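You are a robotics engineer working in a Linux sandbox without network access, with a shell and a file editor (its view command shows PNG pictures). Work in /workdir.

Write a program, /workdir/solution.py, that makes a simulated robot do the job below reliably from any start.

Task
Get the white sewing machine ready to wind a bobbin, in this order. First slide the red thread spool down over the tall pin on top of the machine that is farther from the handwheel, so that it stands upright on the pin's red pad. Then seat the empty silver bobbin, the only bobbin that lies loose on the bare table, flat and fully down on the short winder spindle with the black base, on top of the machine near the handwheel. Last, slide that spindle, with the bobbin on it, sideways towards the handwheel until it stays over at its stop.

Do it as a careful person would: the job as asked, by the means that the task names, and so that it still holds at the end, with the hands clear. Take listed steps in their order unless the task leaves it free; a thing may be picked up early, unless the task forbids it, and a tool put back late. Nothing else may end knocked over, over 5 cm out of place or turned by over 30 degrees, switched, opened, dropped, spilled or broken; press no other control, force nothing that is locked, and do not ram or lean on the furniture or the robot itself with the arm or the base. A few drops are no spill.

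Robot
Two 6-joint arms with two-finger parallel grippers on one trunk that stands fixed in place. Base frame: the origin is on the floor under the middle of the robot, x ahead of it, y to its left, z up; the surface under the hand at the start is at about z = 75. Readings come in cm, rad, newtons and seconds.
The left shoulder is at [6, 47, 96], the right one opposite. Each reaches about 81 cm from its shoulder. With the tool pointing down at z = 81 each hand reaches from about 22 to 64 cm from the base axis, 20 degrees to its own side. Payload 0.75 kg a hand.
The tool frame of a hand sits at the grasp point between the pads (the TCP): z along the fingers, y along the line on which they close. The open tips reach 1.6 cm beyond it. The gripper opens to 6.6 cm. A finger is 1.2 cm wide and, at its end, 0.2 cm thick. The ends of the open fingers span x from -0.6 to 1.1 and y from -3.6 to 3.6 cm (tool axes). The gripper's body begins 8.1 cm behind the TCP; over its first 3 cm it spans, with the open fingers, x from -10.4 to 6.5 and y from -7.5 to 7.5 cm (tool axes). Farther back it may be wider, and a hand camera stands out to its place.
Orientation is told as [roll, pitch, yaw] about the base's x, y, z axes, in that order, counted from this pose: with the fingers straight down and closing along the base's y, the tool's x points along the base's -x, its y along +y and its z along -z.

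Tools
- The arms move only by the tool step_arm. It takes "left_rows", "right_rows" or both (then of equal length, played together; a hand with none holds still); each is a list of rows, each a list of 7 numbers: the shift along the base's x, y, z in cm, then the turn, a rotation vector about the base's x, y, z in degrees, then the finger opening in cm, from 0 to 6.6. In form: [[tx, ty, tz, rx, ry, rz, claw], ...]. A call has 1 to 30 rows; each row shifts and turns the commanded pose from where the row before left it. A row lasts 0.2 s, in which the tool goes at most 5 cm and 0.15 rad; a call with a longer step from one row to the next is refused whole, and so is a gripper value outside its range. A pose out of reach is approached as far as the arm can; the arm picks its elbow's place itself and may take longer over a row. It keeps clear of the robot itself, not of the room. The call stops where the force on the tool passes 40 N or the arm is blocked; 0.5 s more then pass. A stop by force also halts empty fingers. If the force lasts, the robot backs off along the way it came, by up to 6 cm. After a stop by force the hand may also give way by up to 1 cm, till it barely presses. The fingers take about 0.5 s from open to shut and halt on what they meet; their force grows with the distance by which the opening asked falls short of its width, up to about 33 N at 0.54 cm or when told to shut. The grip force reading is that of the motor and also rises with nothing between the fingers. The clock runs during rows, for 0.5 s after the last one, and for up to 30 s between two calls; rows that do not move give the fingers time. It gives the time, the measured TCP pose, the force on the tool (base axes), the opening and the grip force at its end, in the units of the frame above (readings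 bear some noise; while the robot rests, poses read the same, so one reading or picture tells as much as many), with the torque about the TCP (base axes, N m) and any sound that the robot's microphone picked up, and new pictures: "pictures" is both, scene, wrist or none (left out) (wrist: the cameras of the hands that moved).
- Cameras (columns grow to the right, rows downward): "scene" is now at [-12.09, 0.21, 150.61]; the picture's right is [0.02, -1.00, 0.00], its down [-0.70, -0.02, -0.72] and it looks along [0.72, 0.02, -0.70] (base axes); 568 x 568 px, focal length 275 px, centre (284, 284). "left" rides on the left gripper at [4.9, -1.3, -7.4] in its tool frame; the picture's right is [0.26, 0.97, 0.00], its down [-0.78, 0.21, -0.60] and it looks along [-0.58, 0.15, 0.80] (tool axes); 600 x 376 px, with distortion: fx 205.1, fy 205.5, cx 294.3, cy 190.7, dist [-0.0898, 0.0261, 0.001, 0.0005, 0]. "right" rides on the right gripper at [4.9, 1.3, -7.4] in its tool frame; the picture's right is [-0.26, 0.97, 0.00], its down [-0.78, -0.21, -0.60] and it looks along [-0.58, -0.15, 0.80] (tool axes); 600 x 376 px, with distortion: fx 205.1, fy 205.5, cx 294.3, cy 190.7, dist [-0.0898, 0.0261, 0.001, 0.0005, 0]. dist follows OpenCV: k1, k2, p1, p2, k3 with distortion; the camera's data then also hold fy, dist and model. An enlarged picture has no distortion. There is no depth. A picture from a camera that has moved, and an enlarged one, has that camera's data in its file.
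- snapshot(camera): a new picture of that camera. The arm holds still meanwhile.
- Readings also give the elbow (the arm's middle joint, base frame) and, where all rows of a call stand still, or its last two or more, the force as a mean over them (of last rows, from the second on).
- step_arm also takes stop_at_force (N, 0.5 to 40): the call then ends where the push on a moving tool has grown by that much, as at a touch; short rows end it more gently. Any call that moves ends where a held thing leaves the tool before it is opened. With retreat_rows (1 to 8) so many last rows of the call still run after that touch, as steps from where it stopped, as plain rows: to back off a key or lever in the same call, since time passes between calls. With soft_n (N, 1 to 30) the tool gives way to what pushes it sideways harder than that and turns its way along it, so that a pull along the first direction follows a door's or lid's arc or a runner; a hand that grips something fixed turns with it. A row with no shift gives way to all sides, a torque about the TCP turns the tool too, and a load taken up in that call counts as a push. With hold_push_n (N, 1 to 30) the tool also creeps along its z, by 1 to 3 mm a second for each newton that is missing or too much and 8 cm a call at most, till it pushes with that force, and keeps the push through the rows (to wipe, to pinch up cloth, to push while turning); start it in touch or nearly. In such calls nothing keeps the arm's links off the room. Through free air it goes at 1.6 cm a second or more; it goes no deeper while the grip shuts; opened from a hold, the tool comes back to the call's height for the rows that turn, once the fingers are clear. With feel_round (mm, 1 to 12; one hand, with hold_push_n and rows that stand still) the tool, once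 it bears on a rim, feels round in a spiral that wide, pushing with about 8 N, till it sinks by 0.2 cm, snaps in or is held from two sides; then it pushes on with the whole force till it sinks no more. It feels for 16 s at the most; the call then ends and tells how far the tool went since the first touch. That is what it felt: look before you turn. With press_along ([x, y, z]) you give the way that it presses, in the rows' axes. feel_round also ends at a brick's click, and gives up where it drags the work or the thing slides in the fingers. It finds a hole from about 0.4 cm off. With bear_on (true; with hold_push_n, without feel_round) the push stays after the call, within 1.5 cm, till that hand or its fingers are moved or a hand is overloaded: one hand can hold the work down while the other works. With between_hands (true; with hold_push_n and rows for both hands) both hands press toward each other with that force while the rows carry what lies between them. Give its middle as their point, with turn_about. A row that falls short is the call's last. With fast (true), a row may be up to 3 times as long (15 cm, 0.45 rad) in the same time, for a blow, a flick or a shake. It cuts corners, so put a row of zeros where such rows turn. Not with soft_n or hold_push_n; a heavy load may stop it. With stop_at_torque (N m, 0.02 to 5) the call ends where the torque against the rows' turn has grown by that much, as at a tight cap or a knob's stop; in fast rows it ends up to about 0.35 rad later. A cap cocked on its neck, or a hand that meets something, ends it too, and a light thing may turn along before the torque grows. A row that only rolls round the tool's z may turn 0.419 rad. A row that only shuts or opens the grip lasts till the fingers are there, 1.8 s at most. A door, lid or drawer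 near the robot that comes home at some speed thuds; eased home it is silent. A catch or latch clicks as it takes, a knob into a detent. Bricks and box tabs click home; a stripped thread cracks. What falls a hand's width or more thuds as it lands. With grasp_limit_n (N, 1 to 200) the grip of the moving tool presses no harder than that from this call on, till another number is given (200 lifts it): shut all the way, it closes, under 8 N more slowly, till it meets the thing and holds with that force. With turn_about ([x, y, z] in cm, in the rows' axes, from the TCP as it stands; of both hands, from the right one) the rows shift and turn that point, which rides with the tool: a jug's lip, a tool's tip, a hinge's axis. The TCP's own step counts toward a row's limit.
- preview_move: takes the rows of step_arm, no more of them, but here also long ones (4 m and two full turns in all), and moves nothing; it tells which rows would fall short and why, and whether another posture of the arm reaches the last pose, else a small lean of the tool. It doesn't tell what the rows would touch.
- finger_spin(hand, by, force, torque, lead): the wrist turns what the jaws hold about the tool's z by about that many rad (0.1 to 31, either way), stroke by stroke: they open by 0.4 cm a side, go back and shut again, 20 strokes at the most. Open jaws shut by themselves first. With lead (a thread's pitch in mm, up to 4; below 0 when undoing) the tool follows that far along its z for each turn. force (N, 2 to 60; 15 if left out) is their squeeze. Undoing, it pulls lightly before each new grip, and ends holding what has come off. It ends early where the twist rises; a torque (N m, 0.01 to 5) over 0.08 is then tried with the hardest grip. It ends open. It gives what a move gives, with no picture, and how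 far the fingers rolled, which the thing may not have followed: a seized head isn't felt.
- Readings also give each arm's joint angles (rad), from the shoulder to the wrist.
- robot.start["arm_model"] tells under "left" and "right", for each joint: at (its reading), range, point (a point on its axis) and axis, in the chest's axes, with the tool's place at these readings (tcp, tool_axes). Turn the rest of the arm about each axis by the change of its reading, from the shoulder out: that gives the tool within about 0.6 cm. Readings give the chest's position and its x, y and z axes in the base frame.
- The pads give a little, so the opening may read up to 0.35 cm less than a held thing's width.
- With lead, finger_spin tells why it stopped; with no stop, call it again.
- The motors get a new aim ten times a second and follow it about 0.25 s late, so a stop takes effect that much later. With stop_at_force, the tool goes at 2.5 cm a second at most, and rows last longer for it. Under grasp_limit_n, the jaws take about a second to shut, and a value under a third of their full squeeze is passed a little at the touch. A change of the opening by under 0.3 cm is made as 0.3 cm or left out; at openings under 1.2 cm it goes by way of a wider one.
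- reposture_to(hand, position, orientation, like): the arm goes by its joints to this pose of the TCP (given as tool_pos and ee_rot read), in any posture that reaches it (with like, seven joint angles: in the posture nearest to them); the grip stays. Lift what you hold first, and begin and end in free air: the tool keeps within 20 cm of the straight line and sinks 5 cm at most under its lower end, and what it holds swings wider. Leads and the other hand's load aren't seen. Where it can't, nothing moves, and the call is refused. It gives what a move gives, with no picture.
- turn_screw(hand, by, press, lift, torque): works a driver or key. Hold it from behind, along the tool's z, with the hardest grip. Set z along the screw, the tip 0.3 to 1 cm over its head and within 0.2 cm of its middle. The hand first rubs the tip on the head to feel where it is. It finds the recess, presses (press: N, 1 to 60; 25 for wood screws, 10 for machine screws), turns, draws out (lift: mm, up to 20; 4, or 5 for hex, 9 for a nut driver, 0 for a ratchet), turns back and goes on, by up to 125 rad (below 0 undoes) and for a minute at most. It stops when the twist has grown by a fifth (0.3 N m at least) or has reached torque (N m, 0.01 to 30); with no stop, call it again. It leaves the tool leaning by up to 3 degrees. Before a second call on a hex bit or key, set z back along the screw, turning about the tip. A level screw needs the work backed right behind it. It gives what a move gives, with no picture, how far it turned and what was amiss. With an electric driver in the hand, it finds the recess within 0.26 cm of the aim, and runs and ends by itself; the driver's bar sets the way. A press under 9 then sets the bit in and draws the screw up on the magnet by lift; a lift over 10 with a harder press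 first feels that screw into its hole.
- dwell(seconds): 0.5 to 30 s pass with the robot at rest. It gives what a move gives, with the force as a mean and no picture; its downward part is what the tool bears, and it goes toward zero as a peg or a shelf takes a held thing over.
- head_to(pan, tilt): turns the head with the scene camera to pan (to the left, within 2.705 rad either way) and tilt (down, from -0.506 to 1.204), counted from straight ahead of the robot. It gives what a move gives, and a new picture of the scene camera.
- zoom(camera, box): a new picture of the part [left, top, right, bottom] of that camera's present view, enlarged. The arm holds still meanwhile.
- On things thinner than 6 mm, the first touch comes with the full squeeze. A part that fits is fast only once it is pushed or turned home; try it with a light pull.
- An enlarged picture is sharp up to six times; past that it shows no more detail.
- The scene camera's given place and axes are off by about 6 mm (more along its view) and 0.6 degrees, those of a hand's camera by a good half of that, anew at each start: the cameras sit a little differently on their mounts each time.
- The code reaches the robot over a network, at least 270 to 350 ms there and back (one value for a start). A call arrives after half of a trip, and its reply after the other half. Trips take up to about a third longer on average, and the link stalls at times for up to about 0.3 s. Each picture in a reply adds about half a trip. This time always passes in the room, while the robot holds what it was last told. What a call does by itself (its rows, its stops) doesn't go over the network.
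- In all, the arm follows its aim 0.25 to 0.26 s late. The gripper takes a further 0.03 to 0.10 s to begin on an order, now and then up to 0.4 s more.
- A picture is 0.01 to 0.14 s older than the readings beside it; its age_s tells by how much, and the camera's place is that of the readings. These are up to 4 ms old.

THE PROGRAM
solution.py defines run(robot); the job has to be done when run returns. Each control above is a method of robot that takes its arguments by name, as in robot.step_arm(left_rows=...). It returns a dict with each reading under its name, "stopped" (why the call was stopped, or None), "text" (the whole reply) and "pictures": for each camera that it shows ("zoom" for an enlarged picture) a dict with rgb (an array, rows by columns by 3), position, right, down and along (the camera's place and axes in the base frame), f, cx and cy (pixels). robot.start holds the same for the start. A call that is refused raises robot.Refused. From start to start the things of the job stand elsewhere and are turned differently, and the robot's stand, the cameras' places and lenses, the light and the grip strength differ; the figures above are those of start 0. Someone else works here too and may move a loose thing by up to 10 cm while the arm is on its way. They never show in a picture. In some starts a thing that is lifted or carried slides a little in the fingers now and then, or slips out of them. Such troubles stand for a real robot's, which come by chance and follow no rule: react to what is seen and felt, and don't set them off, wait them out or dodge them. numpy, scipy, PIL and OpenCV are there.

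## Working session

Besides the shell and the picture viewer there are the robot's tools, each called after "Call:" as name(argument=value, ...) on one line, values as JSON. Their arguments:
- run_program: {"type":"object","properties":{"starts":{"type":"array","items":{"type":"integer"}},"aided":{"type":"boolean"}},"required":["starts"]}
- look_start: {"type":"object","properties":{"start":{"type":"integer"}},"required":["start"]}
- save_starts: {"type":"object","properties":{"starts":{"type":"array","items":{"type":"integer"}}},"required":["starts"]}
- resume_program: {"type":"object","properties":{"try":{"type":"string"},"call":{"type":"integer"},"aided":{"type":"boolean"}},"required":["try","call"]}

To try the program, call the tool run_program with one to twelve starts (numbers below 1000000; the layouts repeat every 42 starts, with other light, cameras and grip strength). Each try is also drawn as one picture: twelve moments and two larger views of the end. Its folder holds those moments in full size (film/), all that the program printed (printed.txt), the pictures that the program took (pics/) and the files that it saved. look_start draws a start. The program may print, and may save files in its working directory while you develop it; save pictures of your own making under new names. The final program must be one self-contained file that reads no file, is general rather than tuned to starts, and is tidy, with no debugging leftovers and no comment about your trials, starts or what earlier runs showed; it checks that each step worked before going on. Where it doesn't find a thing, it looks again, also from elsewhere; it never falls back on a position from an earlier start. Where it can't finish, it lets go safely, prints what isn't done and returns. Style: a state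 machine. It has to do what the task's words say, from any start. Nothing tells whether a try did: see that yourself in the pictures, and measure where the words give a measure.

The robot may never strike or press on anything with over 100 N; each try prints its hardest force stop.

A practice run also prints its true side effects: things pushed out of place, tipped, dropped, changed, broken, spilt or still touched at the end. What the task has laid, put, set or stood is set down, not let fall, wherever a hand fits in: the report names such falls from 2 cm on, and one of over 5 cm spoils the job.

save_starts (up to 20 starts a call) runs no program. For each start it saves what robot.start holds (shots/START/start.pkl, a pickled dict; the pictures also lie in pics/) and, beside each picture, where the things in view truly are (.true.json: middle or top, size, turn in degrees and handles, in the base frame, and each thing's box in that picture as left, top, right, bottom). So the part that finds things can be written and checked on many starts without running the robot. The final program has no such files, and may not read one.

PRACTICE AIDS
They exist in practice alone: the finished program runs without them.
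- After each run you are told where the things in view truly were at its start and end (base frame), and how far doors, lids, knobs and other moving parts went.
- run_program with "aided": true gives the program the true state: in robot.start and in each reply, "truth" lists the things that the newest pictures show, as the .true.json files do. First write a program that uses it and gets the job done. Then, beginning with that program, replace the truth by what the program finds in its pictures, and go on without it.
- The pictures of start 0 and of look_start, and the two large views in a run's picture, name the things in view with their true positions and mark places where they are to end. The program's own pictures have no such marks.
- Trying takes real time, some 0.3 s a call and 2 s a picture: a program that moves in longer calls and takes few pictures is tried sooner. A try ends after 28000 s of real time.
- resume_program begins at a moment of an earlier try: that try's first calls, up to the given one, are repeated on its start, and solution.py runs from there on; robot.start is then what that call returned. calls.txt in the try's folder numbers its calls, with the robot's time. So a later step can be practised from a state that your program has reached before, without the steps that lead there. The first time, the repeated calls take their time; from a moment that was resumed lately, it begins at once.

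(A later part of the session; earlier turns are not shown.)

Call:
run_program(starts=[37,38,40,41,17,18], aided=true)

```text
start 37: the program ran to its end; ended at 575 s after 287 calls; force stops 3, the hardest at 40 N; side effects: thread red tipped; thread red was dropped, not set down; empty bobbin was dropped, not set down; picture: runs/031_start37/film.png
truly, at the start (base frame, cm): thread spool middle [30.0, 20.9, 77.4], turned 86.0 degrees; left spool pin top [50.1, -6.8, 104.6], turned -90.0 degrees; empty bobbin middle [35.4, -27.3, 75.6], turned -127.0 degrees; winder bobbin seat top [48.3, -15.4, 104.9], turned -90.0 degrees; handwheel middle [48.3, -22.1, 99.0], turned to -0.0 degrees (shut 0.0, open 360.0); length dial middle [42.9, -14.3, 99.3], turned to 110.0 degrees (shut 0.0, open 220.0); stubby screwdriver middle [33.0, 55.0, 76.6], turned -90.0 degrees; lint brush middle [25.0, 55.1, 75.3], turned -90.0 degrees; tension dial middle [45.3, 11.4, 99.0], turned to 60.0 degrees (shut 0.0, open 160.0); tailors chalk middle [33.3, -60.0, 75.3], turned -90.0 degrees; thread spool middle [41.0, 31.0, 77.4], turned -90.0 degrees; pattern dial middle [41.7, -14.3, 90.0], turned to 0.0 degrees (shut 0.0, open 280.0); take-up lever middle [44.6, 8.9, 98.6], slid to -0.0 (shut -5.0, open 3.0)
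truly, at the end (base frame, cm): thread spool middle [50.1, -6.9, 107.0], turned 170.0 degrees; left spool pin top [50.2, -6.8, 104.6], turned -90.0 degrees; empty bobbin middle [48.4, -16.2, 105.5], turned -166.0 degrees; winder bobbin seat top [48.4, -16.2, 104.9], turned -90.0 degrees; bobbin winder middle [48.4, -16.2, 104.6], slid to 0.8 (shut 0.0, open 0.8); handwheel middle [48.4, -22.1, 99.0], turned to -1.7 degrees (shut 0.0, open 360.0); winder spindle middle [48.4, -16.2, 105.3], turned to -3.8 degrees (shut 0.0, open 360.0); length dial middle [43.0, -14.3, 99.3], turned to 110.0 degrees (shut 0.0, open 220.0); stubby screwdriver middle [33.0, 55.0, 76.6], turned -90.0 degrees
truly, parts that move: handwheel turns from 0 (shut) to 360 (open) degrees: -0 at the start, -1.7 to -0 on the way, -1.7 at the end; length dial turns from 0 (shut) to 220 (open) degrees: 110 at the start, 110 to 110 on the way, 110 at the end; tension dial turns from 0 (shut) to 160 (open) degrees: 60 at the start, 60 to 60 on the way, 60 at the end; pattern dial turns from 0 (shut) to 280 (open) degrees: 0 at the start, 0 to 0 on the way, 0 at the end; take-up lever slides from -50 (shut) to 30 (open) mm: -0 at the start, -0.3 to -0 on the way, -0.3 at the end; bobbin winder slides from 0 (shut) to 8 (open) mm: 0 at the start, 0 to 8 on the way, 8 at the end; winder spindle turns from 0 (shut) to 360 (open) degrees: -0 at the start, -4.8 to 6.4 on the way, -3.8 at the end; presser bar slides from -2 (shut) to 11 (open) mm: 6.4 at the start, 6.4 to 6.4 on the way, 6.4 at the end
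   ! 28 step_arm {'heard': 'thud'}
   dropped red spool 1 [30. 21. 95.]
carry: dropped
   ! 139 step_arm {'heard': 'thud'}
   dropped bobbin 2 [ 48. -17. 113.]
carry: dropped
grasp: the right arm was held up: stopped in row 4 (right hand): the force on the tool passed its limit at 40 N (the readings are from after the stop); the commanded pose is now the measured one
grasp: the right arm was held up: stopped in row 3 (right hand): the force on the tool passed its limit at 40 N (the readings are from after the stop); the commanded pose is now the measured one
grasp: the right arm was held up: stopped in row 1 (right hand): the force on the tool passed its limit at 40 N (the readings are from after the stop); the commanded pose is now the measured one
   ! 281 step_arm {'heard': 'click'}
The machine is ready to wind a bobbin.
surv0 insp5 find6 appr10 gras12 carr25 reco29 insp30 find33 appr35 gras36 carr49 thre53 lowe93 rele105 insp109 find112 appr116 gras117 carr135 reco140 insp141 find143 appr145 gras147 reco164 rele164 insp166 find169 appr171 gras173 reco189 rele189 insp191 find194 appr196 gras198 reco218 carr220 thre225 lowe248 rele254 insp258 appr260 gras261 slid274 rele281 insp285

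start 38: the program ran to its end; ended at 415 s after 206 calls; force stops 0; side effects: none; picture: runs/031_start38/film.png
truly, at the start (base frame, cm): thread spool middle [47.5, 38.9, 77.4], turned -20.0 degrees; left spool pin top [50.1, 3.2, 104.6], turned -90.0 degrees; empty bobbin middle [38.6, -22.8, 75.6], turned -31.0 degrees; winder bobbin seat top [48.3, -5.4, 104.9], turned -90.0 degrees; tension dial middle [45.3, 21.4, 99.0], turned to 60.0 degrees (shut 0.0, open 160.0); thread spool middle [41.0, 41.0, 77.4], turned -90.0 degrees; tailors chalk middle [33.3, -50.0, 75.3], turned -90.0 degrees; handwheel middle [48.3, -12.1, 99.0], turned to -0.0 degrees (shut 0.0, open 360.0); carrying handle middle [44.6, 7.5, 105.0], turned to -0.0 degrees (shut 0.0, open 90.0); stubby screwdriver middle [33.0, 65.0, 76.6], turned -90.0 degrees; lint brush middle [25.0, 65.1, 75.3], turned -90.0 degrees
truly, at the end (base frame, cm): thread spool middle [50.1, 3.2, 107.0], turned 82.0 degrees; left spool pin top [50.1, 3.2, 104.6], turned -90.0 degrees; empty bobbin middle [48.3, -6.2, 105.5], turned -109.0 degrees; winder bobbin seat top [48.3, -6.2, 104.9], turned -90.0 degrees; bobbin winder middle [48.3, -6.2, 104.6], slid to 0.8 (shut 0.0, open 0.8); tension dial middle [45.3, 21.4, 99.0], turned to 60.0 degrees (shut 0.0, open 160.0)
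truly, parts that move: tension dial turns from 0 (shut) to 160 (open) degrees: 60 at the start, 60 to 60 on the way, 60 at the end; handwheel turns from 0 (shut) to 360 (open) degrees: -0 at the start, -0.6 to -0 on the way, -0.6 at the end; carrying handle turns from 0 (shut) to 90 (open) degrees: -0 at the start, -0 to -0 on the way, -0 at the end; bobbin winder slides from 0 (shut) to 8 (open) mm: 0 at the start, 0 to 8 on the way, 8 at the end; length dial turns from 0 (shut) to 220 (open) degrees: 110 at the start, 110 to 110 on the way, 110 at the end; pattern dial turns from 0 (shut) to 280 (open) degrees: 0 at the start, 0 to 0 on the way, 0 at the end; reverse lever slides from 0 (shut) to 11 (open) mm: -0 at the start, -0 to -0 on the way, -0 at the end; take-up lever slides from -50 (shut) to 30 (open) mm: -0 at the start, -0.1 to -0 on the way, -0.1 at the end
   dropped red spool 0 [47. 39. 86.]
carry: dropped
   dropped bobbin 1 [ 39. -23.  94.]
carry: dropped
   ! 200 step_arm {'heard': 'click'}
The machine is ready to wind a bobbin.
surv0 insp5 find6 appr10 gras11 carr26 reco29 insp30 find32 appr34 gras35 carr46 thre51 lowe72 rele81 insp85 find87 appr91 gras92 carr108 reco112 insp113 find115 appr117 gras118 carr134 thre139 lowe166 rele172 insp176 appr178 gras179 slid195 rele200 insp204

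start 40: the program ran to its end; ended at 1358 s after 318 calls; force stops 0; side effects: thread red tipped; thread red was dropped, not set down; picture: runs/031_start40/film.png
truly, at the start (base frame, cm): thread spool middle [25.1, 42.4, 77.4], turned 71.0 degrees; left spool pin top [45.1, 8.2, 104.6], turned -90.0 degrees; empty bobbin middle [34.1, -14.0, 75.6], turned -180.0 degrees; winder bobbin seat top [43.3, -0.4, 104.9], turned -90.0 degrees; tension dial middle [40.3, 26.4, 99.0], turned to 60.0 degrees (shut 0.0, open 160.0); take-up lever middle [39.6, 23.9, 98.6], slid to -0.0 (shut -5.0, open 3.0); carrying handle middle [39.6, 12.5, 105.0], turned to -0.0 degrees (shut 0.0, open 90.0); thread spool middle [36.0, 46.0, 77.4], turned -90.0 degrees; tailors chalk middle [28.3, -45.0, 75.3], turned -90.0 degrees; hemmer foot middle [41.5, 23.9, 83.3], turned -98.0 degrees; extension table middle [42.0, 24.5, 79.9], turned -90.0 degrees; button middle [46.5, -41.5, 75.2], turned -60.0 degrees; button middle [44.0, -35.5, 75.2], turned -30.0 degrees
truly, at the end (base frame, cm): thread spool middle [21.3, 5.1, 76.1], turned 38.0 degrees; left spool pin top [45.1, 8.2, 104.6], turned -90.0 degrees; empty bobbin middle [34.1, -14.0, 75.6], turned -180.0 degrees; winder bobbin seat top [43.3, -0.4, 104.9], turned -90.0 degrees; bobbin winder middle [43.3, -0.4, 104.6], slid to 0.0 (shut 0.0, open 0.8); tension dial middle [40.3, 26.4, 99.0], turned to 60.0 degrees (shut 0.0, open 160.0); take-up lever middle [39.6, 23.9, 98.6], slid to -0.0 (shut -5.0, open 3.0); carrying handle middle [39.6, 12.5, 105.0], turned to -0.0 degrees (shut 0.0, open 90.0); thread spool middle [36.0, 46.0, 77.4], turned -90.0 degrees; tailors chalk middle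 [28.3, -45.0, 75.3], turned -90.0 degrees
truly, parts that move: tension dial turns from 0 (shut) to 160 (open) degrees: 60 at the start, 60 to 60 on the way, 60 at the end; take-up lever slides from -50 (shut) to 30 (open) mm: -0 at the start, -0 to -0 on the way, -0 at the end; carrying handle turns from 0 (shut) to 90 (open) degrees: -0 at the start, -0 to -0 on the way, -0 at the end; bobbin winder slides from 0 (shut) to 8 (open) mm: 0 at the start, 0 to 0 on the way, 0 at the end; length dial turns from 0 (shut) to 220 (open) degrees: 110 at the start, 110 to 110 on the way, 110 at the end; pattern dial turns from 0 (shut) to 280 (open) degrees: 0 at the start, 0 to 0 on the way, 0 at the end; winder spindle turns from 0 (shut) to 360 (open) degrees: -0 at the start, -0 to -0 on the way, -0 at the end; reverse lever slides from 0 (shut) to 11 (open) mm: -0 at the start, -0 to -0 on the way, -0 at the end
   ! 31 step_arm {'heard': 'thud'}
   dropped red spool 2 [ 42.  10. 116.]
carry: dropped
approach: the red spool is out of reach
approach: the red spool is out of reach
approach: the red spool is out of reach
approach: the red spool is out of reach
find: the red spool is nowhere to be seen
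approach: the red spool is out of reach
approach: the red spool is out of reach
approach: the red spool is out of reach
find: the red spool is nowhere to be seen
approach: the red spool is out of reach
approach: the red spool is out of reach
approach: the red spool is out of reach
find: the red spool is nowhere to be seen
approach: the red spool is out of reach
approach: the red spool is out of reach
approach: the red spool is out of reach
find: the red spool is nowhere to be seen
approach: the red spool is out of reach
approach: the red spool is out of reach
approach: the red spool is out of reach
find: the red spool is nowhere to be seen
approach: the red spool is out of reach
approach: the red spool is out of reach
Not done: the red spool on its pin; the bobbin on the winder; the winder over at its stop
d154 appr156 reco157 insp157 find158 appr160 reco161 insp161 find162 appr164 reco165 insp165 find166 reco204 insp204 find206 appr208 reco209 insp209 find210 appr212 reco213 insp213 find214 appr216 reco217 insp217 find218 reco256 insp256 find258 appr260 reco261 insp261 find262 appr264 reco265 insp265 find266 appr268 reco269 insp269 find270 reco308 insp308 find310 appr312 reco313 insp313 find314 appr316 reco317 insp317

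start 41: the program ran to its end; ended at 513 s after 253 calls; force stops 0; side effects: thread red tipped; picture: runs/031_start41/film.png
truly, at the start (base frame, cm): thread spool middle [37.5, 23.8, 77.4], turned 88.0 degrees; left spool pin top [50.1, -6.8, 104.6], turned -90.0 degrees; empty bobbin middle [32.1, -32.7, 75.6], turned 79.0 degrees; winder bobbin seat top [48.3, -15.4, 104.9], turned -90.0 degrees; handwheel middle [48.3, -22.1, 99.0], turned to -0.0 degrees (shut 0.0, open 360.0); length dial middle [42.9, -14.3, 99.3], turned to 110.0 degrees (shut 0.0, open 220.0); stubby screwdriver middle [33.0, 55.0, 76.6], turned -90.0 degrees; lint brush middle [25.0, 55.1, 75.3], turned -90.0 degrees; tension dial middle [45.3, 11.4, 99.0], turned to 60.0 degrees (shut 0.0, open 160.0); tailors chalk middle [33.3, -60.0, 75.3], turned -90.0 degrees; thread spool middle [41.0, 31.0, 77.4], turned -90.0 degrees; pattern dial middle [41.7, -14.3, 90.0], turned to 0.0 degrees (shut 0.0, open 280.0)
truly, at the end (base frame, cm): thread spool middle [50.2, -6.8, 107.0], turned -138.0 degrees; left spool pin top [50.1, -6.8, 104.6], turned -90.0 degrees; empty bobbin middle [48.3, -16.2, 105.5], turned 46.0 degrees; winder bobbin seat top [48.3, -16.2, 104.9], turned -90.0 degrees; bobbin winder middle [48.3, -16.2, 104.6], slid to 0.8 (shut 0.0, open 0.8); handwheel middle [48.3, -22.1, 99.0], turned to -0.6 degrees (shut 0.0, open 360.0); winder spindle middle [48.3, -16.2, 105.3], turned to 38.6 degrees (shut 0.0, open 360.0); stubby screwdriver middle [33.0, 55.0, 76.6], turned -90.0 degrees; length dial middle [42.9, -14.3, 99.3], turned to 110.0 degrees (shut 0.0, open 220.0); lint brush middle [25.0, 55.1, 75.3], turned -90.0 degrees
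truly, parts that move: handwheel turns from 0 (shut) to 360 (open) degrees: -0 at the start, -0.6 to -0 on the way, -0.6 at the end; length dial turns from 0 (shut) to 220 (open) degrees: 110 at the start, 110 to 110 on the way, 110 at the end; tension dial turns from 0 (shut) to 160 (open) degrees: 60 at the start, 60 to 60 on the way, 60 at the end; pattern dial turns from 0 (shut) to 280 (open) degrees: 0 at the start, 0 to 0 on the way, 0 at the end; bobbin winder slides from 0 (shut) to 8 (open) mm: 0 at the start, 0 to 8 on the way, 8 at the end; winder spindle turns from 0 (shut) to 360 (open) degrees: -0 at the start, -2.2 to 41.5 on the way, 38.6 at the end; presser bar slides from -2 (shut) to 11 (open) mm: 6.4 at the start, 6.4 to 6.4 on the way, 6.4 at the end; feed dogs slides from -4 (shut) to 4 (open) mm: -0 at the start, -0 to -0 on the way, -0 at the end
   dropped red spool 0 [37. 25. 84.]
carry: dropped
carry: the red spool has shifted in the hand
thread: the red spool has shifted in the hand
carry: the red spool has shifted in the hand
   ! 163 step_arm {'heard': 'thud'}
   dropped bobbin 1 [ 33. -32.  95.]
carry: dropped
   ! 247 step_arm {'heard': 'click'}
The machine is ready to wind a bobbin.
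surv0 insp5 find6 appr10 gras12 carr24 reco27 insp28 find30 appr32 gras34 set_49 rele58 insp62 find65 appr67 gras69 carr88 reco92 carr93 thre97 reco99 carr101 reco104 carr105 thre109 lowe124 rele135 insp139 find141 appr145 gras146 carr160 reco164 insp165 find167 appr169 gras170 carr182 thre187 lowe210 rele216 insp220 appr222 gras223 slid240 rele247 insp251

start 17: the program ran to its end; ended at 1901 s after 580 calls; force stops 0; side effects: thread red tipped; picture: runs/031_start17/film.png
truly, at the start (base frame, cm): thread spool middle [26.6, 20.8, 77.4], turned 137.0 degrees; left spool pin top [45.1, -1.8, 104.6], turned -90.0 degrees; empty bobbin middle [31.5, -25.9, 75.6], turned 178.0 degrees; winder bobbin seat top [43.3, -10.4, 104.9], turned -90.0 degrees; tension dial middle [40.3, 16.4, 99.0], turned to 60.0 degrees (shut 0.0, open 160.0); handwheel middle [43.3, -17.1, 99.0], turned to -0.0 degrees (shut 0.0, open 360.0); winder spindle middle [43.3, -10.4, 105.3], turned to -0.0 degrees (shut 0.0, open 360.0); thread spool middle [36.0, 36.0, 77.4], turned -90.0 degrees; tailors chalk middle [28.3, -55.0, 75.3], turned -90.0 degrees; length dial middle [37.9, -9.3, 99.3], turned to 110.0 degrees (shut 0.0, open 220.0); stubby screwdriver middle [28.0, 60.0, 76.6], turned -90.0 degrees; button middle [44.0, -45.5, 75.2], turned -30.0 degrees; lint brush middle [20.0, 60.1, 75.3], turned -90.0 degrees; button middle [46.5, -51.5, 75.2], turned -60.0 degrees
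truly, at the end (base frame, cm): thread spool middle [45.2, -1.8, 107.0], turned 46.0 degrees; left spool pin top [45.1, -1.8, 104.6], turned -90.0 degrees; winder bobbin seat top [43.3, -10.4, 104.9], turned -90.0 degrees; bobbin winder middle [43.3, -10.4, 104.6], slid to 0.0 (shut 0.0, open 0.8); tension dial middle [40.3, 16.4, 99.0], turned to 60.0 degrees (shut 0.0, open 160.0); handwheel middle [43.3, -17.1, 99.0], turned to -0.3 degrees (shut 0.0, open 360.0); stubby screwdriver middle [28.0, 60.0, 76.6], turned -90.0 degrees; tailors chalk middle [28.3, -55.0, 75.3], turned -90.0 degrees
truly, parts that move: tension dial turns from 0 (shut) to 160 (open) degrees: 60 at the start, 60 to 60 on the way, 60 at the end; handwheel turns from 0 (shut) to 360 (open) degrees: -0 at the start, -0.3 to -0 on the way, -0.3 at the end; winder spindle turns from 0 (shut) to 360 (open) degrees: -0 at the start, -0 to -0 on the way, 0 at the end; length dial turns from 0 (shut) to 220 (open) degrees: 110 at the start, 110 to 110 on the way, 110 at the end; bobbin winder slides from 0 (shut) to 8 (open) mm: 0 at the start, 0 to 0 on the way, 0 at the end; feed dogs slides from -4 (shut) to 4 (open) mm: -0 at the start, -0 to -0 on the way, -0 at the end; carrying handle turns from 0 (shut) to 90 (open) degrees: -0 at the start, -0 to -0 on the way, -0 at the end; pattern dial turns from 0 (shut) to 280 (open) degrees: 0 at the start, 0 to 0 on the way, 0 at the end
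   ! 28 step_arm {'heard': 'thud'}
   dropped red spool 2 [ 41.   5. 116.]
carry: dropped
   dropped bobbin 0 [ 32. -26.  82.]
carry: dropped
grasp: the bobbin isn't where it was
approach: the bobbin is out of reach
approach: the bobbin is out of reach
approach: the bobbin is out of reach
approach: the bobbin is out of reach
approach: the bobbin is out of reach
grasp: the bobbin isn't where it was
approach: the bobbin is out of reach
find: the bobbin is nowhere to be seen
grasp: the bobbin isn't where it was
grasp: the bobbin isn't where it was
approach: the bobbin is out of reach
approach: the bobbin is out of reach
approach: the bobbin is out of reach
approach: the bobbin is out of reach
approach: the bobbin is out of reach
approach: the bobbin is out of reach
approach: the bobbin is out of reach
find: the bobbin is nowhere to be seen
grasp: the bobbin isn't where it was
approach: the bobbin is out of reach
Not done: the bobbin on the winder; the winder over at its stop
d284 reco323 insp323 find325 appr342 gras343 reco344 insp344 find346 appr354 gras355 reco356 insp356 find359 appr389 reco390 insp390 find392 appr401 reco402 insp402 find403 appr429 reco430 insp430 find431 appr451 reco452 insp452 find453 appr462 reco463 insp463 find465 appr491 reco492 insp492 find493 appr502 reco503 insp503 find504 reco543 insp543 find545 appr549 gras550 reco551 insp551 find554 appr578 reco579 insp579

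start 18: the program ran to its end; ended at 580 s after 278 calls; force stops 0; side effects: none; picture: runs/031_start18/film.png
truly, at the start (base frame, cm): thread spool middle [25.9, 21.3, 77.4], turned 33.0 degrees; left spool pin top [50.1, -1.8, 104.6], turned -90.0 degrees; empty bobbin middle [37.2, -27.8, 75.6], turned -135.0 degrees; winder bobbin seat top [48.3, -10.4, 104.9], turned -90.0 degrees; tension dial middle [45.3, 16.4, 99.0], turned to 60.0 degrees (shut 0.0, open 160.0); handwheel middle [48.3, -17.1, 99.0], turned to -0.0 degrees (shut 0.0, open 360.0); take-up lever middle [44.6, 13.9, 98.6], slid to -0.0 (shut -5.0, open 3.0); tailors chalk middle [33.3, -55.0, 75.3], turned -90.0 degrees; thread spool middle [41.0, 36.0, 77.4], turned -90.0 degrees; stubby screwdriver middle [33.0, 60.0, 76.6], turned -90.0 degrees; lint brush middle [25.0, 60.1, 75.3], turned -90.0 degrees; length dial middle [42.9, -9.3, 99.3], turned to 110.0 degrees (shut 0.0, open 220.0); button middle [49.0, -45.5, 75.2], turned -30.0 degrees
truly, at the end (base frame, cm): thread spool middle [50.1, -1.8, 107.0], turned 92.0 degrees; left spool pin top [50.1, -1.8, 104.6], turned -90.0 degrees; empty bobbin middle [48.3, -11.2, 105.5], turned -18.0 degrees; winder bobbin seat top [48.3, -11.2, 104.9], turned -90.0 degrees; bobbin winder middle [48.3, -11.2, 104.6], slid to 0.8 (shut 0.0, open 0.8); tension dial middle [45.3, 16.4, 99.0], turned to 60.0 degrees (shut 0.0, open 160.0); handwheel middle [48.3, -17.0, 99.0], turned to -0.6 degrees (shut 0.0, open 360.0); tailors chalk middle [33.3, -55.0, 75.3], turned -90.0 degrees
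truly, parts that move: tension dial turns from 0 (shut) to 160 (open) degrees: 60 at the start, 60 to 60 on the way, 60 at the end; handwheel turns from 0 (shut) to 360 (open) degrees: -0 at the start, -0.6 to -0 on the way, -0.6 at the end; take-up lever slides from -50 (shut) to 30 (open) mm: -0 at the start, -0.1 to -0 on the way, -0.1 at the end; length dial turns from 0 (shut) to 220 (open) degrees: 110 at the start, 110 to 110 on the way, 110 at the end; bobbin winder slides from 0 (shut) to 8 (open) mm: 0 at the start, 0 to 8 on the way, 8 at the end; feed dogs slides from -4 (shut) to 4 (open) mm: -0 at the start, -0 to -0 on the way, -0 at the end; carrying handle turns from 0 (shut) to 90 (open) degrees: -0 at the start, -0 to -0 on the way, -0 at the end; reverse lever slides from 0 (shut) to 11 (open) mm: -0 at the start, -0 to -0 on the way, -0 at the end
   ! 33 step_arm {'heard': 'thud'}
   dropped red spool 1 [27. 21. 98.]
carry: dropped
   ! 119 step_arm {'heard': 'thud'}
   dropped bobbin 2 [ 48. -12. 113.]
carry: dropped
approach: the bobbin is out of reach
grasp: the bobbin isn't where it was
grasp: the bobbin isn't where it was
   ! 271 step_arm {'heard': 'click'}
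The machine is ready to wind a bobbin.
surv0 insp5 find6 appr10 gras12 carr30 reco34 insp35 find38 appr40 gras42 carr55 thre60 lowe79 rele88 insp92 find94 appr98 gras99 carr115 reco120 insp121 find123 appr129 reco130 insp130 find131 appr141 gras142 reco149 rele149 insp151 find153 appr161 gras162 reco168 rele168 insp170 find172 appr179 gras181 carr197 thre202 lowe237 rele243 insp247 appr249 gras250 slid267 rele272 insp276
```

```bash
cd /workdir && ls && wc -l src/* && cat build.sh
```

```text
__pycache__
build.sh
dev.py
ed.py
exp
mont.py
pics
reach.py
runs
shots
solution.py
src
start0
t1.py
t10.py
t11.py
t12.py
t13.py
t14.py
t15.py
t16.py
t17.py
t18.py
t19.py
t2.py
t20.py
t21.py
t22.py
t23.py
t24.py
t3.py
t4.py
t4b.py
t5.py
t6.py
t7.py
t8.py
t9.py
tools_list.py
view
  131 src/10_geometry.py
  222 src/20_vision.py
  113 src/30_shapes.py
  282 src/40_robot.py
  217 src/50_planning.py
  104 src/55_search.py
  443 src/60_job.py
   63 src/99_debug.py
 1575 total
#!/bin/bash
# ./build.sh [exp file]  -> dev build;  ./build.sh final -> final build
cd /workdir
if [ "$1" = final ]; then cat src/[1-8]*.py > solution.py
elif [ -n "$1" ]; then cat src/[1-8]*.py $1 src/99_debug.py > solution.py
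else cat src/[1-8]*.py src/99_debug.py > solution.py; fi
python3 -m py_compile solution.py && wc solution.py
```

```bash
cd /workdir && cat src/10_geometry.py src/20_vision.py src/30_shapes.py
```

```text
"""Get the sewing machine ready to wind a bobbin: spool on its pin, bobbin on the winder, winder over.

Lengths are in cm, angles in rad, poses are 4 x 4 matrices in the base frame unless said otherwise.
"""
import contextlib
import itertools
from collections import namedtuple

import cv2
import numpy as np
from scipy.ndimage import gaussian_filter1d
from scipy.sparse.csgraph import dijkstra
from scipy.spatial import ConvexHull
from scipy.spatial.transform import Rotation

X, Y, Z = np.eye(3)
DEG = np.pi / 180


# ---------------------------------------------------------------- geometry

def unit(v):
    return v / np.maximum(np.linalg.norm(v, axis=-1, keepdims=True), 1e-12)


def rot(vector):
    return Rotation.from_rotvec(vector).as_matrix()


def rotvec(axes):
    return Rotation.from_matrix(axes).as_rotvec()


def frame(place=(0, 0, 0), axes=np.eye(3)):
    pose = np.eye(4)
    pose[:3, :3], pose[:3, 3] = axes, place
    return pose


def inverse(pose):
    return frame(-pose[:3, :3].T @ pose[:3, 3], pose[:3, :3].T)


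def carry(pose, points):
    return np.asarray(points, float) @ pose[:3, :3].T + pose[:3, 3]


def shifted(pose, shift):
    return frame(shift) @ pose


def turned(pose, turn, pivot):
    return frame(pivot, rot(turn)) @ frame(-np.asarray(pivot)) @ pose


def swing(a, b):
    """The shortest turn that takes direction a to direction b."""
    axis = np.cross(a, b)
    return unit(axis) * np.arctan2(np.linalg.norm(axis), a @ b)


def heading(v):
    return np.arctan2(v[1], v[0])


def level(angle):
    return np.array([np.cos(angle), np.sin(angle), 0.0])


def ball(centre, radius):
    """Points all round a place, to frame a picture with."""
    directions = unit(np.array([d for d in itertools.product((-1, 0, 1), repeat=3) if any(d)], float))
    return centre + radius * directions


class Solid:
    """A convex body, kept as its bounding planes and as points along its edges."""

    def __init__(self, normals, offsets, points):
        self.normals, self.offsets, self.points = normals, offsets, points
        self.low, self.high = points.min(0), points.max(0)

    @classmethod
    def hull(cls, corners, spacing=1.0):
        corners = np.asarray(corners, float)
        hull = ConvexHull(corners)
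        planes = np.unique(hull.equations.round(6), axis=0)
        on = abs(corners @ planes[:, :3].T + planes[:, 3]) < 1e-3
        points = [np.linspace(corners[i], corners[j], 2 + int(np.linalg.norm(corners[i] - corners[j]) / spacing))
                  for i, j in itertools.combinations(hull.vertices, 2) if (on[i] & on[j]).sum() > 1]
        return cls(planes[:, :3], planes[:, 3], np.unique(np.vstack(points).round(6), axis=0))

    @classmethod
    def box(cls, xs, ys, zs, spacing=1.5):
        return cls.hull(list(itertools.product(xs, ys, zs)), spacing)

    @classmethod
    def post(cls, x, y, z0, z1, radius, end_radius=None, sides=24):
        rim = np.array([level(a) for a in np.arange(sides) * 2 * np.pi / sides])
        return cls.hull(np.vstack([[x, y, z0] + radius * rim, [x, y, z1] + (end_radius or radius) * rim]))

    def at(self, pose):
        normals = self.normals @ pose[:3, :3].T
        return Solid(normals, self.offsets - normals @ pose[:3, 3], carry(pose, self.points))

    def distance(self, points):
        return (points @ self.normals.T + self.offsets).max(-1)

    def clearance(self, other, enough):
        """A lower bound on the gap to another solid, good to know up to `enough`."""
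        apart = np.maximum(self.low - other.high, other.low - self.high).max()
        if apart >= enough:
            return apart
        return min(self.distance(other.points).min(), other.distance(self.points).min())

    def hides(self, eye, points, slack):
        """Which of the points lie behind the solid, grown by `slack`, as seen from the eye."""
        start = self.normals @ eye + self.offsets - slack
        rate = (points - eye) @ self.normals.T
        crossing = -start / np.where(abs(rate) < 1e-9, 1e-9, rate)
        enter = np.where(rate < 0, crossing, 0).max(1)
        leave = np.where(rate >= 0, crossing, 1).min(1)
        return np.maximum(enter, 0) < np.minimum(leave, 1)


def placed(solids, pose):
    return [solid.at(pose) for solid in solids]


def clearance(movers, obstacles, enough=5.0):
    return min([enough] + [a.clearance(b, enough) for a in movers for b in obstacles])


# ---------------------------------------------------------------- fitting shapes to pictures
#
# A shape is a list of edges. An edge's cue tells how its inner side differs from its outer one:
# 'red' or 'pale' (more or less red), 'dark' or 'bright', or 'any'.

Outline = namedtuple('Outline', 'points tangents inward cues tags')
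Fit = namedtuple('Fit', 'pose quality support')
POLARITY = {'red': (1, 0), 'pale': (-1, 0), 'dark': (0, -1), 'bright': (0, 1), 'any': (0, 0)}


class Ring:
    """A level circle or, with a thickness below it, the silhouette of a disc from above."""

    def __init__(self, x, y, z, radius, cue, count=32, tag='', thickness=0.0):
        self.cue, self.tag, self.thickness = cue, tag, thickness
        self.out = np.array([level(a) for a in (np.arange(count) + 0.5) * 2 * np.pi / count])
        self.points = [x, y, z] + radius * self.out

    def trace(self, eye):
        near = ((eye - self.points) * self.out).sum(1, keepdims=True) > 0
        return self.points - near * self.thickness * Z, np.cross(Z, self.out), -self.out


class Flanks:
    """The two sides of an upright cylinder."""

    def __init__(self, x, y, z0, z1, radius, cue, count=10, tag=''):
        self.cue, self.tag, self.radius = cue, tag, radius
        self.axis = np.linspace([x, y, z0], [x, y, z1], 2 * count + 1)[1::2]

    def trace(self, eye):
        to_eye = eye - self.axis[0]
        half = np.arccos(min(1.0, self.radius / np.hypot(*to_eye[:2])))
        out = np.repeat([level(heading(to_eye) + half), level(heading(to_eye) - half)], len(self.axis), axis=0)
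        return np.tile(self.axis, (2, 1)) + self.radius * out, np.tile(Z, (len(out), 1)), -out


class Shape:
    """Edges, the solids that may hide them, and how many of their points must show for a full score."""

    def __init__(self, edges, solids, enough=80):
        self.edges, self.solids, self.enough = edges, solids, enough

    def outline(self, pose, eye):
        """The edge points that the shape itself doesn't hide."""
        eye = carry(inverse(pose), eye)
        traces = [edge.trace(eye) for edge in self.edges]
        points, tangents, inward = (np.vstack(part) for part in zip(*traces))
        counts = [len(trace[0]) for trace in traces]
        cues = np.repeat([POLARITY[edge.cue] for edge in self.edges], counts, axis=0)
        tags = np.repeat([edge.tag for edge in self.edges], counts)
        seen = np.ones(len(points), bool)
        for solid in self.solids:
            seen &= ~solid.hides(eye, points, -0.004)
        axes = pose[:3, :3].T
        return Outline(carry(pose, points[seen]), tangents[seen] @ axes, inward[seen] @ axes, cues[seen], tags[seen])


def camera_pose(picture):
    u, _, vt = np.linalg.svd(np.column_stack([picture['right'], picture['down'], picture['along']]))
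    return frame(picture['position'], u @ vt)


def tones(rgb):
    """Redness and brightness, both as logarithms so that they hardly depend on the light."""
    rgb = rgb + 8
    return np.stack([np.log(2 * rgb[..., 0] / (rgb[..., 1] + rgb[..., 2])), np.log(rgb.mean(-1))], -1)


class View:
    """An enlarged picture, its camera's pose, and the solids that stand in the way."""

    def __init__(self, picture, pose, blockers=()):
        self.rgb = picture['rgb'].astype(np.float32)
        self.pose, self.eye, self.blockers = pose, pose[:3, 3], list(blockers)
        self.focal = picture['f']
        self.centre = np.array([picture['cx'], picture['cy']]) - 0.5
        self.size = np.array(self.rgb.shape[1::-1])
        grain = np.median(abs(self.rgb - cv2.blur(self.rgb, (3, 3))))
        self.faint = 0.6 + 0.5 * grain
        self.fields = {}

    def project(self, points):
        local = carry(inverse(self.pose), points)
        return self.focal * local[..., :2] / np.maximum(local[..., 2:], 1e-3) + self.centre

    def ray(self, pixel):
        return unit(self.pose[:3, :3] @ np.append(pixel - self.centre, self.focal))

    def shows(self, points, margin=4):
        pixels = self.project(points)
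        seen = ((pixels >= margin) & (pixels < self.size - margin)).all(1)
        for solid in self.blockers:
            seen &= ~solid.hides(self.eye, points, 0.04)
        return seen

    def sample(self, pixels):
        where = pixels.astype(np.float32).reshape(len(pixels), -1, 2)
        colours = cv2.remap(self.rgb, where, None, cv2.INTER_LINEAR, borderMode=cv2.BORDER_REPLICATE)
        return colours.reshape(pixels.shape[:-1] + (3,))

    def trace(self, shape, pose, clip=True):
        """The shape's outline, with its pixels and their inward normals."""
        line = shape.outline(pose, self.eye)
        if clip:
            seen = self.shows(line.points)
            line = Outline(*(part[seen] for part in line))
        pixels = self.project(line.points)
        normals = unit(self.project(line.points + 0.01 * line.tangents) - pixels)[:, ::-1] * [1, -1]
        side = ((self.project(line.points + 0.01 * line.inward) - pixels) * normals).sum(1)
        return line, pixels, normals * np.where(side < 0, -1, 1)[:, None]

    def nearest_edges(self, pixels, normals, cues, reach):
        """How far along its normal each pixel lies from a fitting edge, and how clear that edge is."""
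        steps = np.arange(-reach - 4, reach + 5)
        along = normals[:, ::-1] * [1, -1]
        grid = (pixels[:, None, None] + steps[:, None, None] * normals[:, None, None]
                + np.arange(-2, 3)[:, None] * along[:, None, None])
        profile = self.sample(grid).mean(2)
        slope = np.linalg.norm(gaussian_filter1d(profile, 1.0, axis=1, order=1), axis=2)
        before, peak, after = slope[:, 3:-5], slope[:, 4:-4], slope[:, 5:-3]
        tone = tones(profile)
        contrast = ((tone[:, 6:-2] - tone[:, 2:-6]) * cues[:, None]).sum(2)
        fitting = np.where(cues.any(1)[:, None], np.clip(contrast / 0.12, 0, 1), 1)
        clear = ((peak >= before) & (peak > after)) * fitting * peak ** 2 / (peak ** 2 + self.faint ** 2)
        offset = steps[4:-4] + np.clip(0.5 * (before - after) / np.minimum(before - 2 * peak + after, -1e-6), -0.5, 0.5)
        best = (clear * peak ** 0.3 * np.exp(-(offset / reach) ** 2)).argmax(1)
        rows = np.arange(len(pixels))
        return offset[rows, best], clear[rows, best]

    def edge_fields(self, shrink):
        """Directions of the edges in redness, in brightness and (as doubled angles) in any colour."""
        if shrink not in self.fields:
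            small = cv2.resize(cv2.GaussianBlur(self.rgb, (0, 0), 0.45 * shrink), None, fx=1 / shrink, fy=1 / shrink,
                               interpolation=cv2.INTER_AREA)
            gy, gx = np.gradient(tones(small), axis=(0, 1))
            scale = np.sqrt(gx ** 2 + gy ** 2 + 0.05 ** 2)
            cy, cx = np.gradient(small, axis=(0, 1))
            total = (cx ** 2 + cy ** 2).sum(2) + (2 * self.faint) ** 2
            layers = [*np.moveaxis(gx / scale, 2, 0), *np.moveaxis(gy / scale, 2, 0),
                      (cx ** 2 - cy ** 2).sum(2) / total, 2 * (cx * cy).sum(2) / total]
            self.fields[shrink] = [cv2.GaussianBlur(layer.astype(np.float32), (0, 0), 0.8) for layer in layers]
        return self.fields[shrink]

    def slide(self, shape, pose, reach, shrink):
        """Slide the shape's outline over the picture: the best match and its shift in pixels."""
        line, pixels, normals = self.trace(shape, pose, clip=False)
        fields = self.edge_fields(shrink)
        span = int(reach / shrink) + 1
        match = np.zeros((2 * span + 1, 2 * span + 1), np.float32)
        height, width = fields[0].shape
        nx, ny = normals.T
        weights = np.column_stack([line.cues * nx[:, None], line.cues * ny[:, None],
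                                   np.column_stack([nx * nx - ny * ny, 2 * nx * ny]) * ~line.cues.any(1)[:, None]])
        corners = np.rint(((pixels + 0.5) / shrink - 0.5).clip(-1e4, 1e4)).astype(int) - span
        for (u, v), weight in zip(corners, weights.astype(np.float32)):
            u0, u1, v0, v1 = max(u, 0), min(u + len(match), width), max(v, 0), min(v + len(match), height)
            if u0 < u1 and v0 < v1:
                for k in np.flatnonzero(weight):
                    match[v0 - v:v1 - v, u0 - u:u1 - u] += weight[k] * fields[k][v0:v1, u0:u1]
        v, u = np.unravel_index(match.argmax(), match.shape)
        return match[v, u] / max(len(pixels), 1), (np.array([u, v]) - span) * shrink

    def refine(self, shape, guess, slack, reach=8):
        """Pull the shape onto the picture's edges, as far from the guess as the slack allows."""
        pose, pivot = guess, guess[:3, 3] if slack.pivot is None else slack.pivot
        for reach in [r for r in (32, 20, 13, 8, 5, 3, 2, 2) if r <= reach]:
            line, pixels, normals = self.trace(shape, pose)
            if len(pixels) < 16:
                return Fit(pose, 0.0, {})
            offset, clear = self.nearest_edges(pixels, normals, line.cues, reach)
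            moves = [np.cross(axis, line.points - pivot) for axis in np.eye(3)] + list(np.eye(3))
            rates = np.column_stack([((self.project(line.points + 1e-4 * move) - pixels) * normals).sum(1) / 1e-4
                                     for move in moves])
            change, step = pose @ inverse(guess), np.zeros(6)
            strayed = np.append(rotvec(change[:3, :3]), carry(change, pivot) - pivot)
            for _ in range(4):
                weight = clear / (1 + ((offset - rates @ step) / (0.3 * reach)) ** 2) ** 2 / 4
                step = np.linalg.solve(rates.T @ (rates * weight[:, None]) + slack.stiffness,
                                       rates.T @ (weight * offset) - slack.stiffness @ strayed)
            pose = shifted(turned(pose, step[:3], pivot), step[3:])
        found = clear * np.exp(-((offset - rates @ step) / 1.2) ** 2)
        return Fit(pose, found.sum() / max(len(found), shape.enough), {tag: found[line.tags == tag].mean() for tag in set(line.tags)})

    def matches(self, shape, guesses, slack, reach, plane=None, tries=3, pulls=(8,), shrink=2):
        """Search round each guess, `reach` pixels wide, and refine the likeliest; the best fit comes first.

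        A guess is moved within the plane of that normal, or else swung about the eye.
        """
        fits = []
        for _, shift, guess in sorted(((*self.slide(shape, guess, reach, shrink), guess) for guess in guesses),
                                      key=lambda match: -match[0])[:tries]:
            middle = shape.outline(guess, self.eye).points.mean(0) - self.eye
            sight = self.ray(self.project(self.eye + middle) + shift)
            if plane is None:
                guess = turned(guess, swing(unit(middle), sight), self.eye)
            else:
                guess = shifted(guess, sight * (middle @ plane) / (sight @ plane) - middle)
            fits += [self.refine(shape, guess, slack, pull) for pull in pulls]
        return sorted(fits, key=lambda fit: -fit.quality)

    def variants(self, shape, pose, depths, rolls=(0,), nods=(0,)):
        """The pose made nearer or farther by these shares, rolled about the line of sight, and tipped towards it."""
        middle = shape.outline(pose, self.eye).points.mean(0)
        sight = middle - self.eye
        return [turned(shifted(pose, depth * sight), roll * unit(sight) + nod * unit(np.cross(pose[:3, 2], sight)), middle)
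                for depth, roll, nod in itertools.product(depths, rolls, nods)]

    def span(self, length, point):
        """How many pixels a length covers at that place."""
        return self.focal * length / np.linalg.norm(point - self.eye)


class Slack:
    """How far a pose may be turned about a pivot (else its origin), and shifted, along the given axes."""

    def __init__(self, turn, shift, pivot=None, axes=np.eye(3)):
        self.pivot, self.stiffness = pivot, np.zeros((6, 6))
        for k, spread in ((0, turn), (3, shift)):
            self.stiffness[k:k + 3, k:k + 3] = axes @ np.diag(1 / (np.ones(3) * spread) ** 2) @ axes.T


# ---------------------------------------------------------------- the things

TABLE = 75.0

# Spool and bobbin: the origin is in the middle, z runs along the hole.
SPOOL_HALF, SPOOL_RADIUS = 2.4, 1.2
BOBBIN_HALF, BOBBIN_RADIUS = 0.575, 1.025


def spool_shape(thread):
    belly, shoulder, flange, neck = 1.16, 1.9, 2.165, 1.025
    edges = [Flanks(0, 0, -shoulder, shoulder, belly, thread, 20, 'thread')]
    solids = [Solid.post(0, 0, -shoulder, shoulder, belly)]
    for end in (-1, 1):
        edges += [Ring(0, 0, end * SPOOL_HALF, SPOOL_RADIUS, 'any', 40, 'face'),
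                  Ring(0, 0, end * flange, SPOOL_RADIUS, 'any', 32, 'rim'),
                  Ring(0, 0, end * flange, neck, thread, 32, 'neck'),
                  Ring(0, 0, end * SPOOL_HALF, 0.35, 'dark', 12, 'hole')]
        solids += [Solid.post(0, 0, end * flange, end * SPOOL_HALF, SPOOL_RADIUS),
                   Solid.post(0, 0, end * shoulder, end * flange, belly, neck)]
    return Shape(edges, solids)


def bobbin_shape():
    flange, hub = 0.495, 0.4
    edges, solids = [Flanks(0, 0, -flange, flange, hub, 'any', 8, 'hub')], [Solid.post(0, 0, -flange, flange, hub)]
    for end in (-1, 1):
        edges += [Ring(0, 0, end * BOBBIN_HALF, BOBBIN_RADIUS, 'any', 40, 'face'),
                  Ring(0, 0, end * flange, BOBBIN_RADIUS, 'any', 32, 'rim'),
                  Ring(0, 0, end * BOBBIN_HALF, 0.3, 'dark', 20, 'hole')]
        solids.append(Solid.post(0, 0, end * flange, end * BOBBIN_HALF, BOBBIN_RADIUS))
    return Shape(edges, solids)


# The machine: the origin is on the pad of the pin far from the handwheel, x to the back, -y to the handwheel.
PAD_HEIGHT, PIN_LENGTH = 104.6, 5.2
PINS = (0.0, -4.6)
SEAT = np.array([-1.8, -8.6, 0.3])
SPINDLE_LENGTH, WINDER_TRAVEL = 1.41, 0.8
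STOP = (-1.8, -11.3)


def pin_shape(y):
    return Shape([Ring(0, y, 0, 1.3, 'red', 40, 'pad', 0.075), Flanks(0, y, 0.3, 3.7, 0.24, 'any', 8, 'pin'),
                  Flanks(0, y, 3.7, PIN_LENGTH, 0.24, 'any', 7, 'pin'), Ring(0, y, PIN_LENGTH, 0.24, 'any', 8, 'tip')],
                 [Solid.post(0, y, 0, PIN_LENGTH, 0.24)])


def winder_shape():
    (x, y, seat), point = SEAT, SEAT[2] + SPINDLE_LENGTH
    return Shape([Ring(x, y, seat - 0.01, 0.69, 'dark', 40, 'base', 0.08), Ring(x, y, point, 0.2, 'any', 12, 'point'),
                  Flanks(x, y, 0.6, 1.45, 0.28, 'any', 8, 'spindle')],
                 [Solid.post(x, y, seat, 1.49, 0.28), Solid.post(x, y, 1.49, point, 0.28, 0.2)])


def joined(*shapes):
    return Shape([edge for shape in shapes for edge in shape.edges], [s for shape in shapes for s in shape.solids])


SPOOL, ANY_SPOOL, BOBBIN = spool_shape('red'), spool_shape('any'), bobbin_shape()
STOP_POST = Shape([Flanks(*STOP, 0.1, 0.85, 0.6, 'any', 6, 'stop'), Ring(*STOP, 1.13, 0.45, 'any', 20, 'stop')],
                  [Solid.post(*STOP, -0.1, 0.98, 0.6), Solid.post(*STOP, 0.98, 1.13, 0.6, 0.45)])
TOP = joined(pin_shape(PINS[0]), pin_shape(PINS[1]), STOP_POST, winder_shape())
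TOP_FROM_NEAR = Shape(TOP.edges, TOP.solids, enough=30)
TOP_MIDDLE = np.array([-0.9, -5.4, 2.0])

MACHINE_BODY = [Solid.box((-10.2, 4.0), (-14.6, 24.2), (-29.6, -21.4)),
                Solid.box((-7.6, 3.6), (-14.6, 21.5), (-21.4, -0.8)),
                Solid.box((-10.5, -7), (-12, -3), (-24, -2.8)),
                Solid.box((-5.6, 2), (-17.5, -14), (-9.4, -1.8))]
MACHINE_TOP = Solid.box((-7.3, 3.3), (-14.3, 21.2), (-3, -0.05))
MACHINE_FITTINGS = [Solid.box((-6.7, -3), (-3.4, 12), (-0.1, 0.95)), Solid.post(-1.6, 7.8, -0.1, 0.9, 0.7, sides=8),
                    Solid.box((-4.2, -2.8), (-4.3, -2.9), (-0.1, 1.1)), Solid.box((-4.2, -2.8), (11.5, 12.9), (-0.1, 1.1)),
                    Solid.post(*STOP, -0.1, 1.15, 0.62, sides=12)]
PIN_SOLIDS = [Solid.post(0, y, 0, PIN_LENGTH, 0.25, sides=8) for y in PINS]
SPINDLE_SOLID = Solid.post(*SEAT[:2], 0, SEAT[2] + SPINDLE_LENGTH, 0.3, sides=8)
BEHIND_MACHINE = Solid.box((16, 60), (-120, 120), (-30, 70), 500)
TABLE_TOP = Solid.box((-200, 200), (-200, 200), (TABLE - 50, TABLE), 500)


class Item(namedtuple('Item', 'name shape half radius opening pitch grips seat post post_length lookout first_look')):
    """A thing that goes on a post.

    It is best held at `pitch`. A grip tells where the fingers' lowest corner lies: so far beyond the thing's axis,
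    so high above its foot. From `lookout` over the post's tip the hand's camera has a free view.
    """
    __hash__, __eq__ = object.__hash__, object.__eq__

    def body(self, pose):
        return Solid.post(0, 0, -self.half, self.half, self.radius + 0.045, sides=10).at(pose)

    def on_post(self, machine, offset=(0, 0, 0)):
        return machine @ frame(self.seat + self.half * Z + offset)

    def offset(self, machine, pose):
        """Where its foot is from the seat, in the machine's axes."""
        return carry(inverse(machine), pose[:3, 3] - self.half * pose[:3, 2] * np.sign(pose[2, 2])) - self.seat

    def rest_height(self, pose):
        return self.half if abs(pose[2, 2]) > 0.7 else self.radius

    def surroundings(self, pose, margin):
        return np.vstack([ball(carry(pose, end * self.half * Z), self.radius + margin) for end in (-1, 1)])


RED_SPOOL = Item('red spool', SPOOL, SPOOL_HALF, SPOOL_RADIUS, opening=4.6, pitch=36 * DEG,
                 grips=((0.8, 2.3), (0.8, 2.8), (0.8, 3.5), (0.35, 2.8)), seat=np.zeros(3), post=PIN_SOLIDS[0],
                 post_length=PIN_LENGTH, lookout=2.8, first_look=(-14, 27))
EMPTY_BOBBIN = Item('bobbin', BOBBIN, BOBBIN_HALF, BOBBIN_RADIUS, opening=3.8, pitch=52 * DEG,
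                    grips=((0.25, 0.2), (0.05, 0.4), (0.0, 0.65)), seat=SEAT, post=SPINDLE_SOLID,
                    post_length=SPINDLE_LENGTH, lookout=5.0, first_look=(-14, -22))
```

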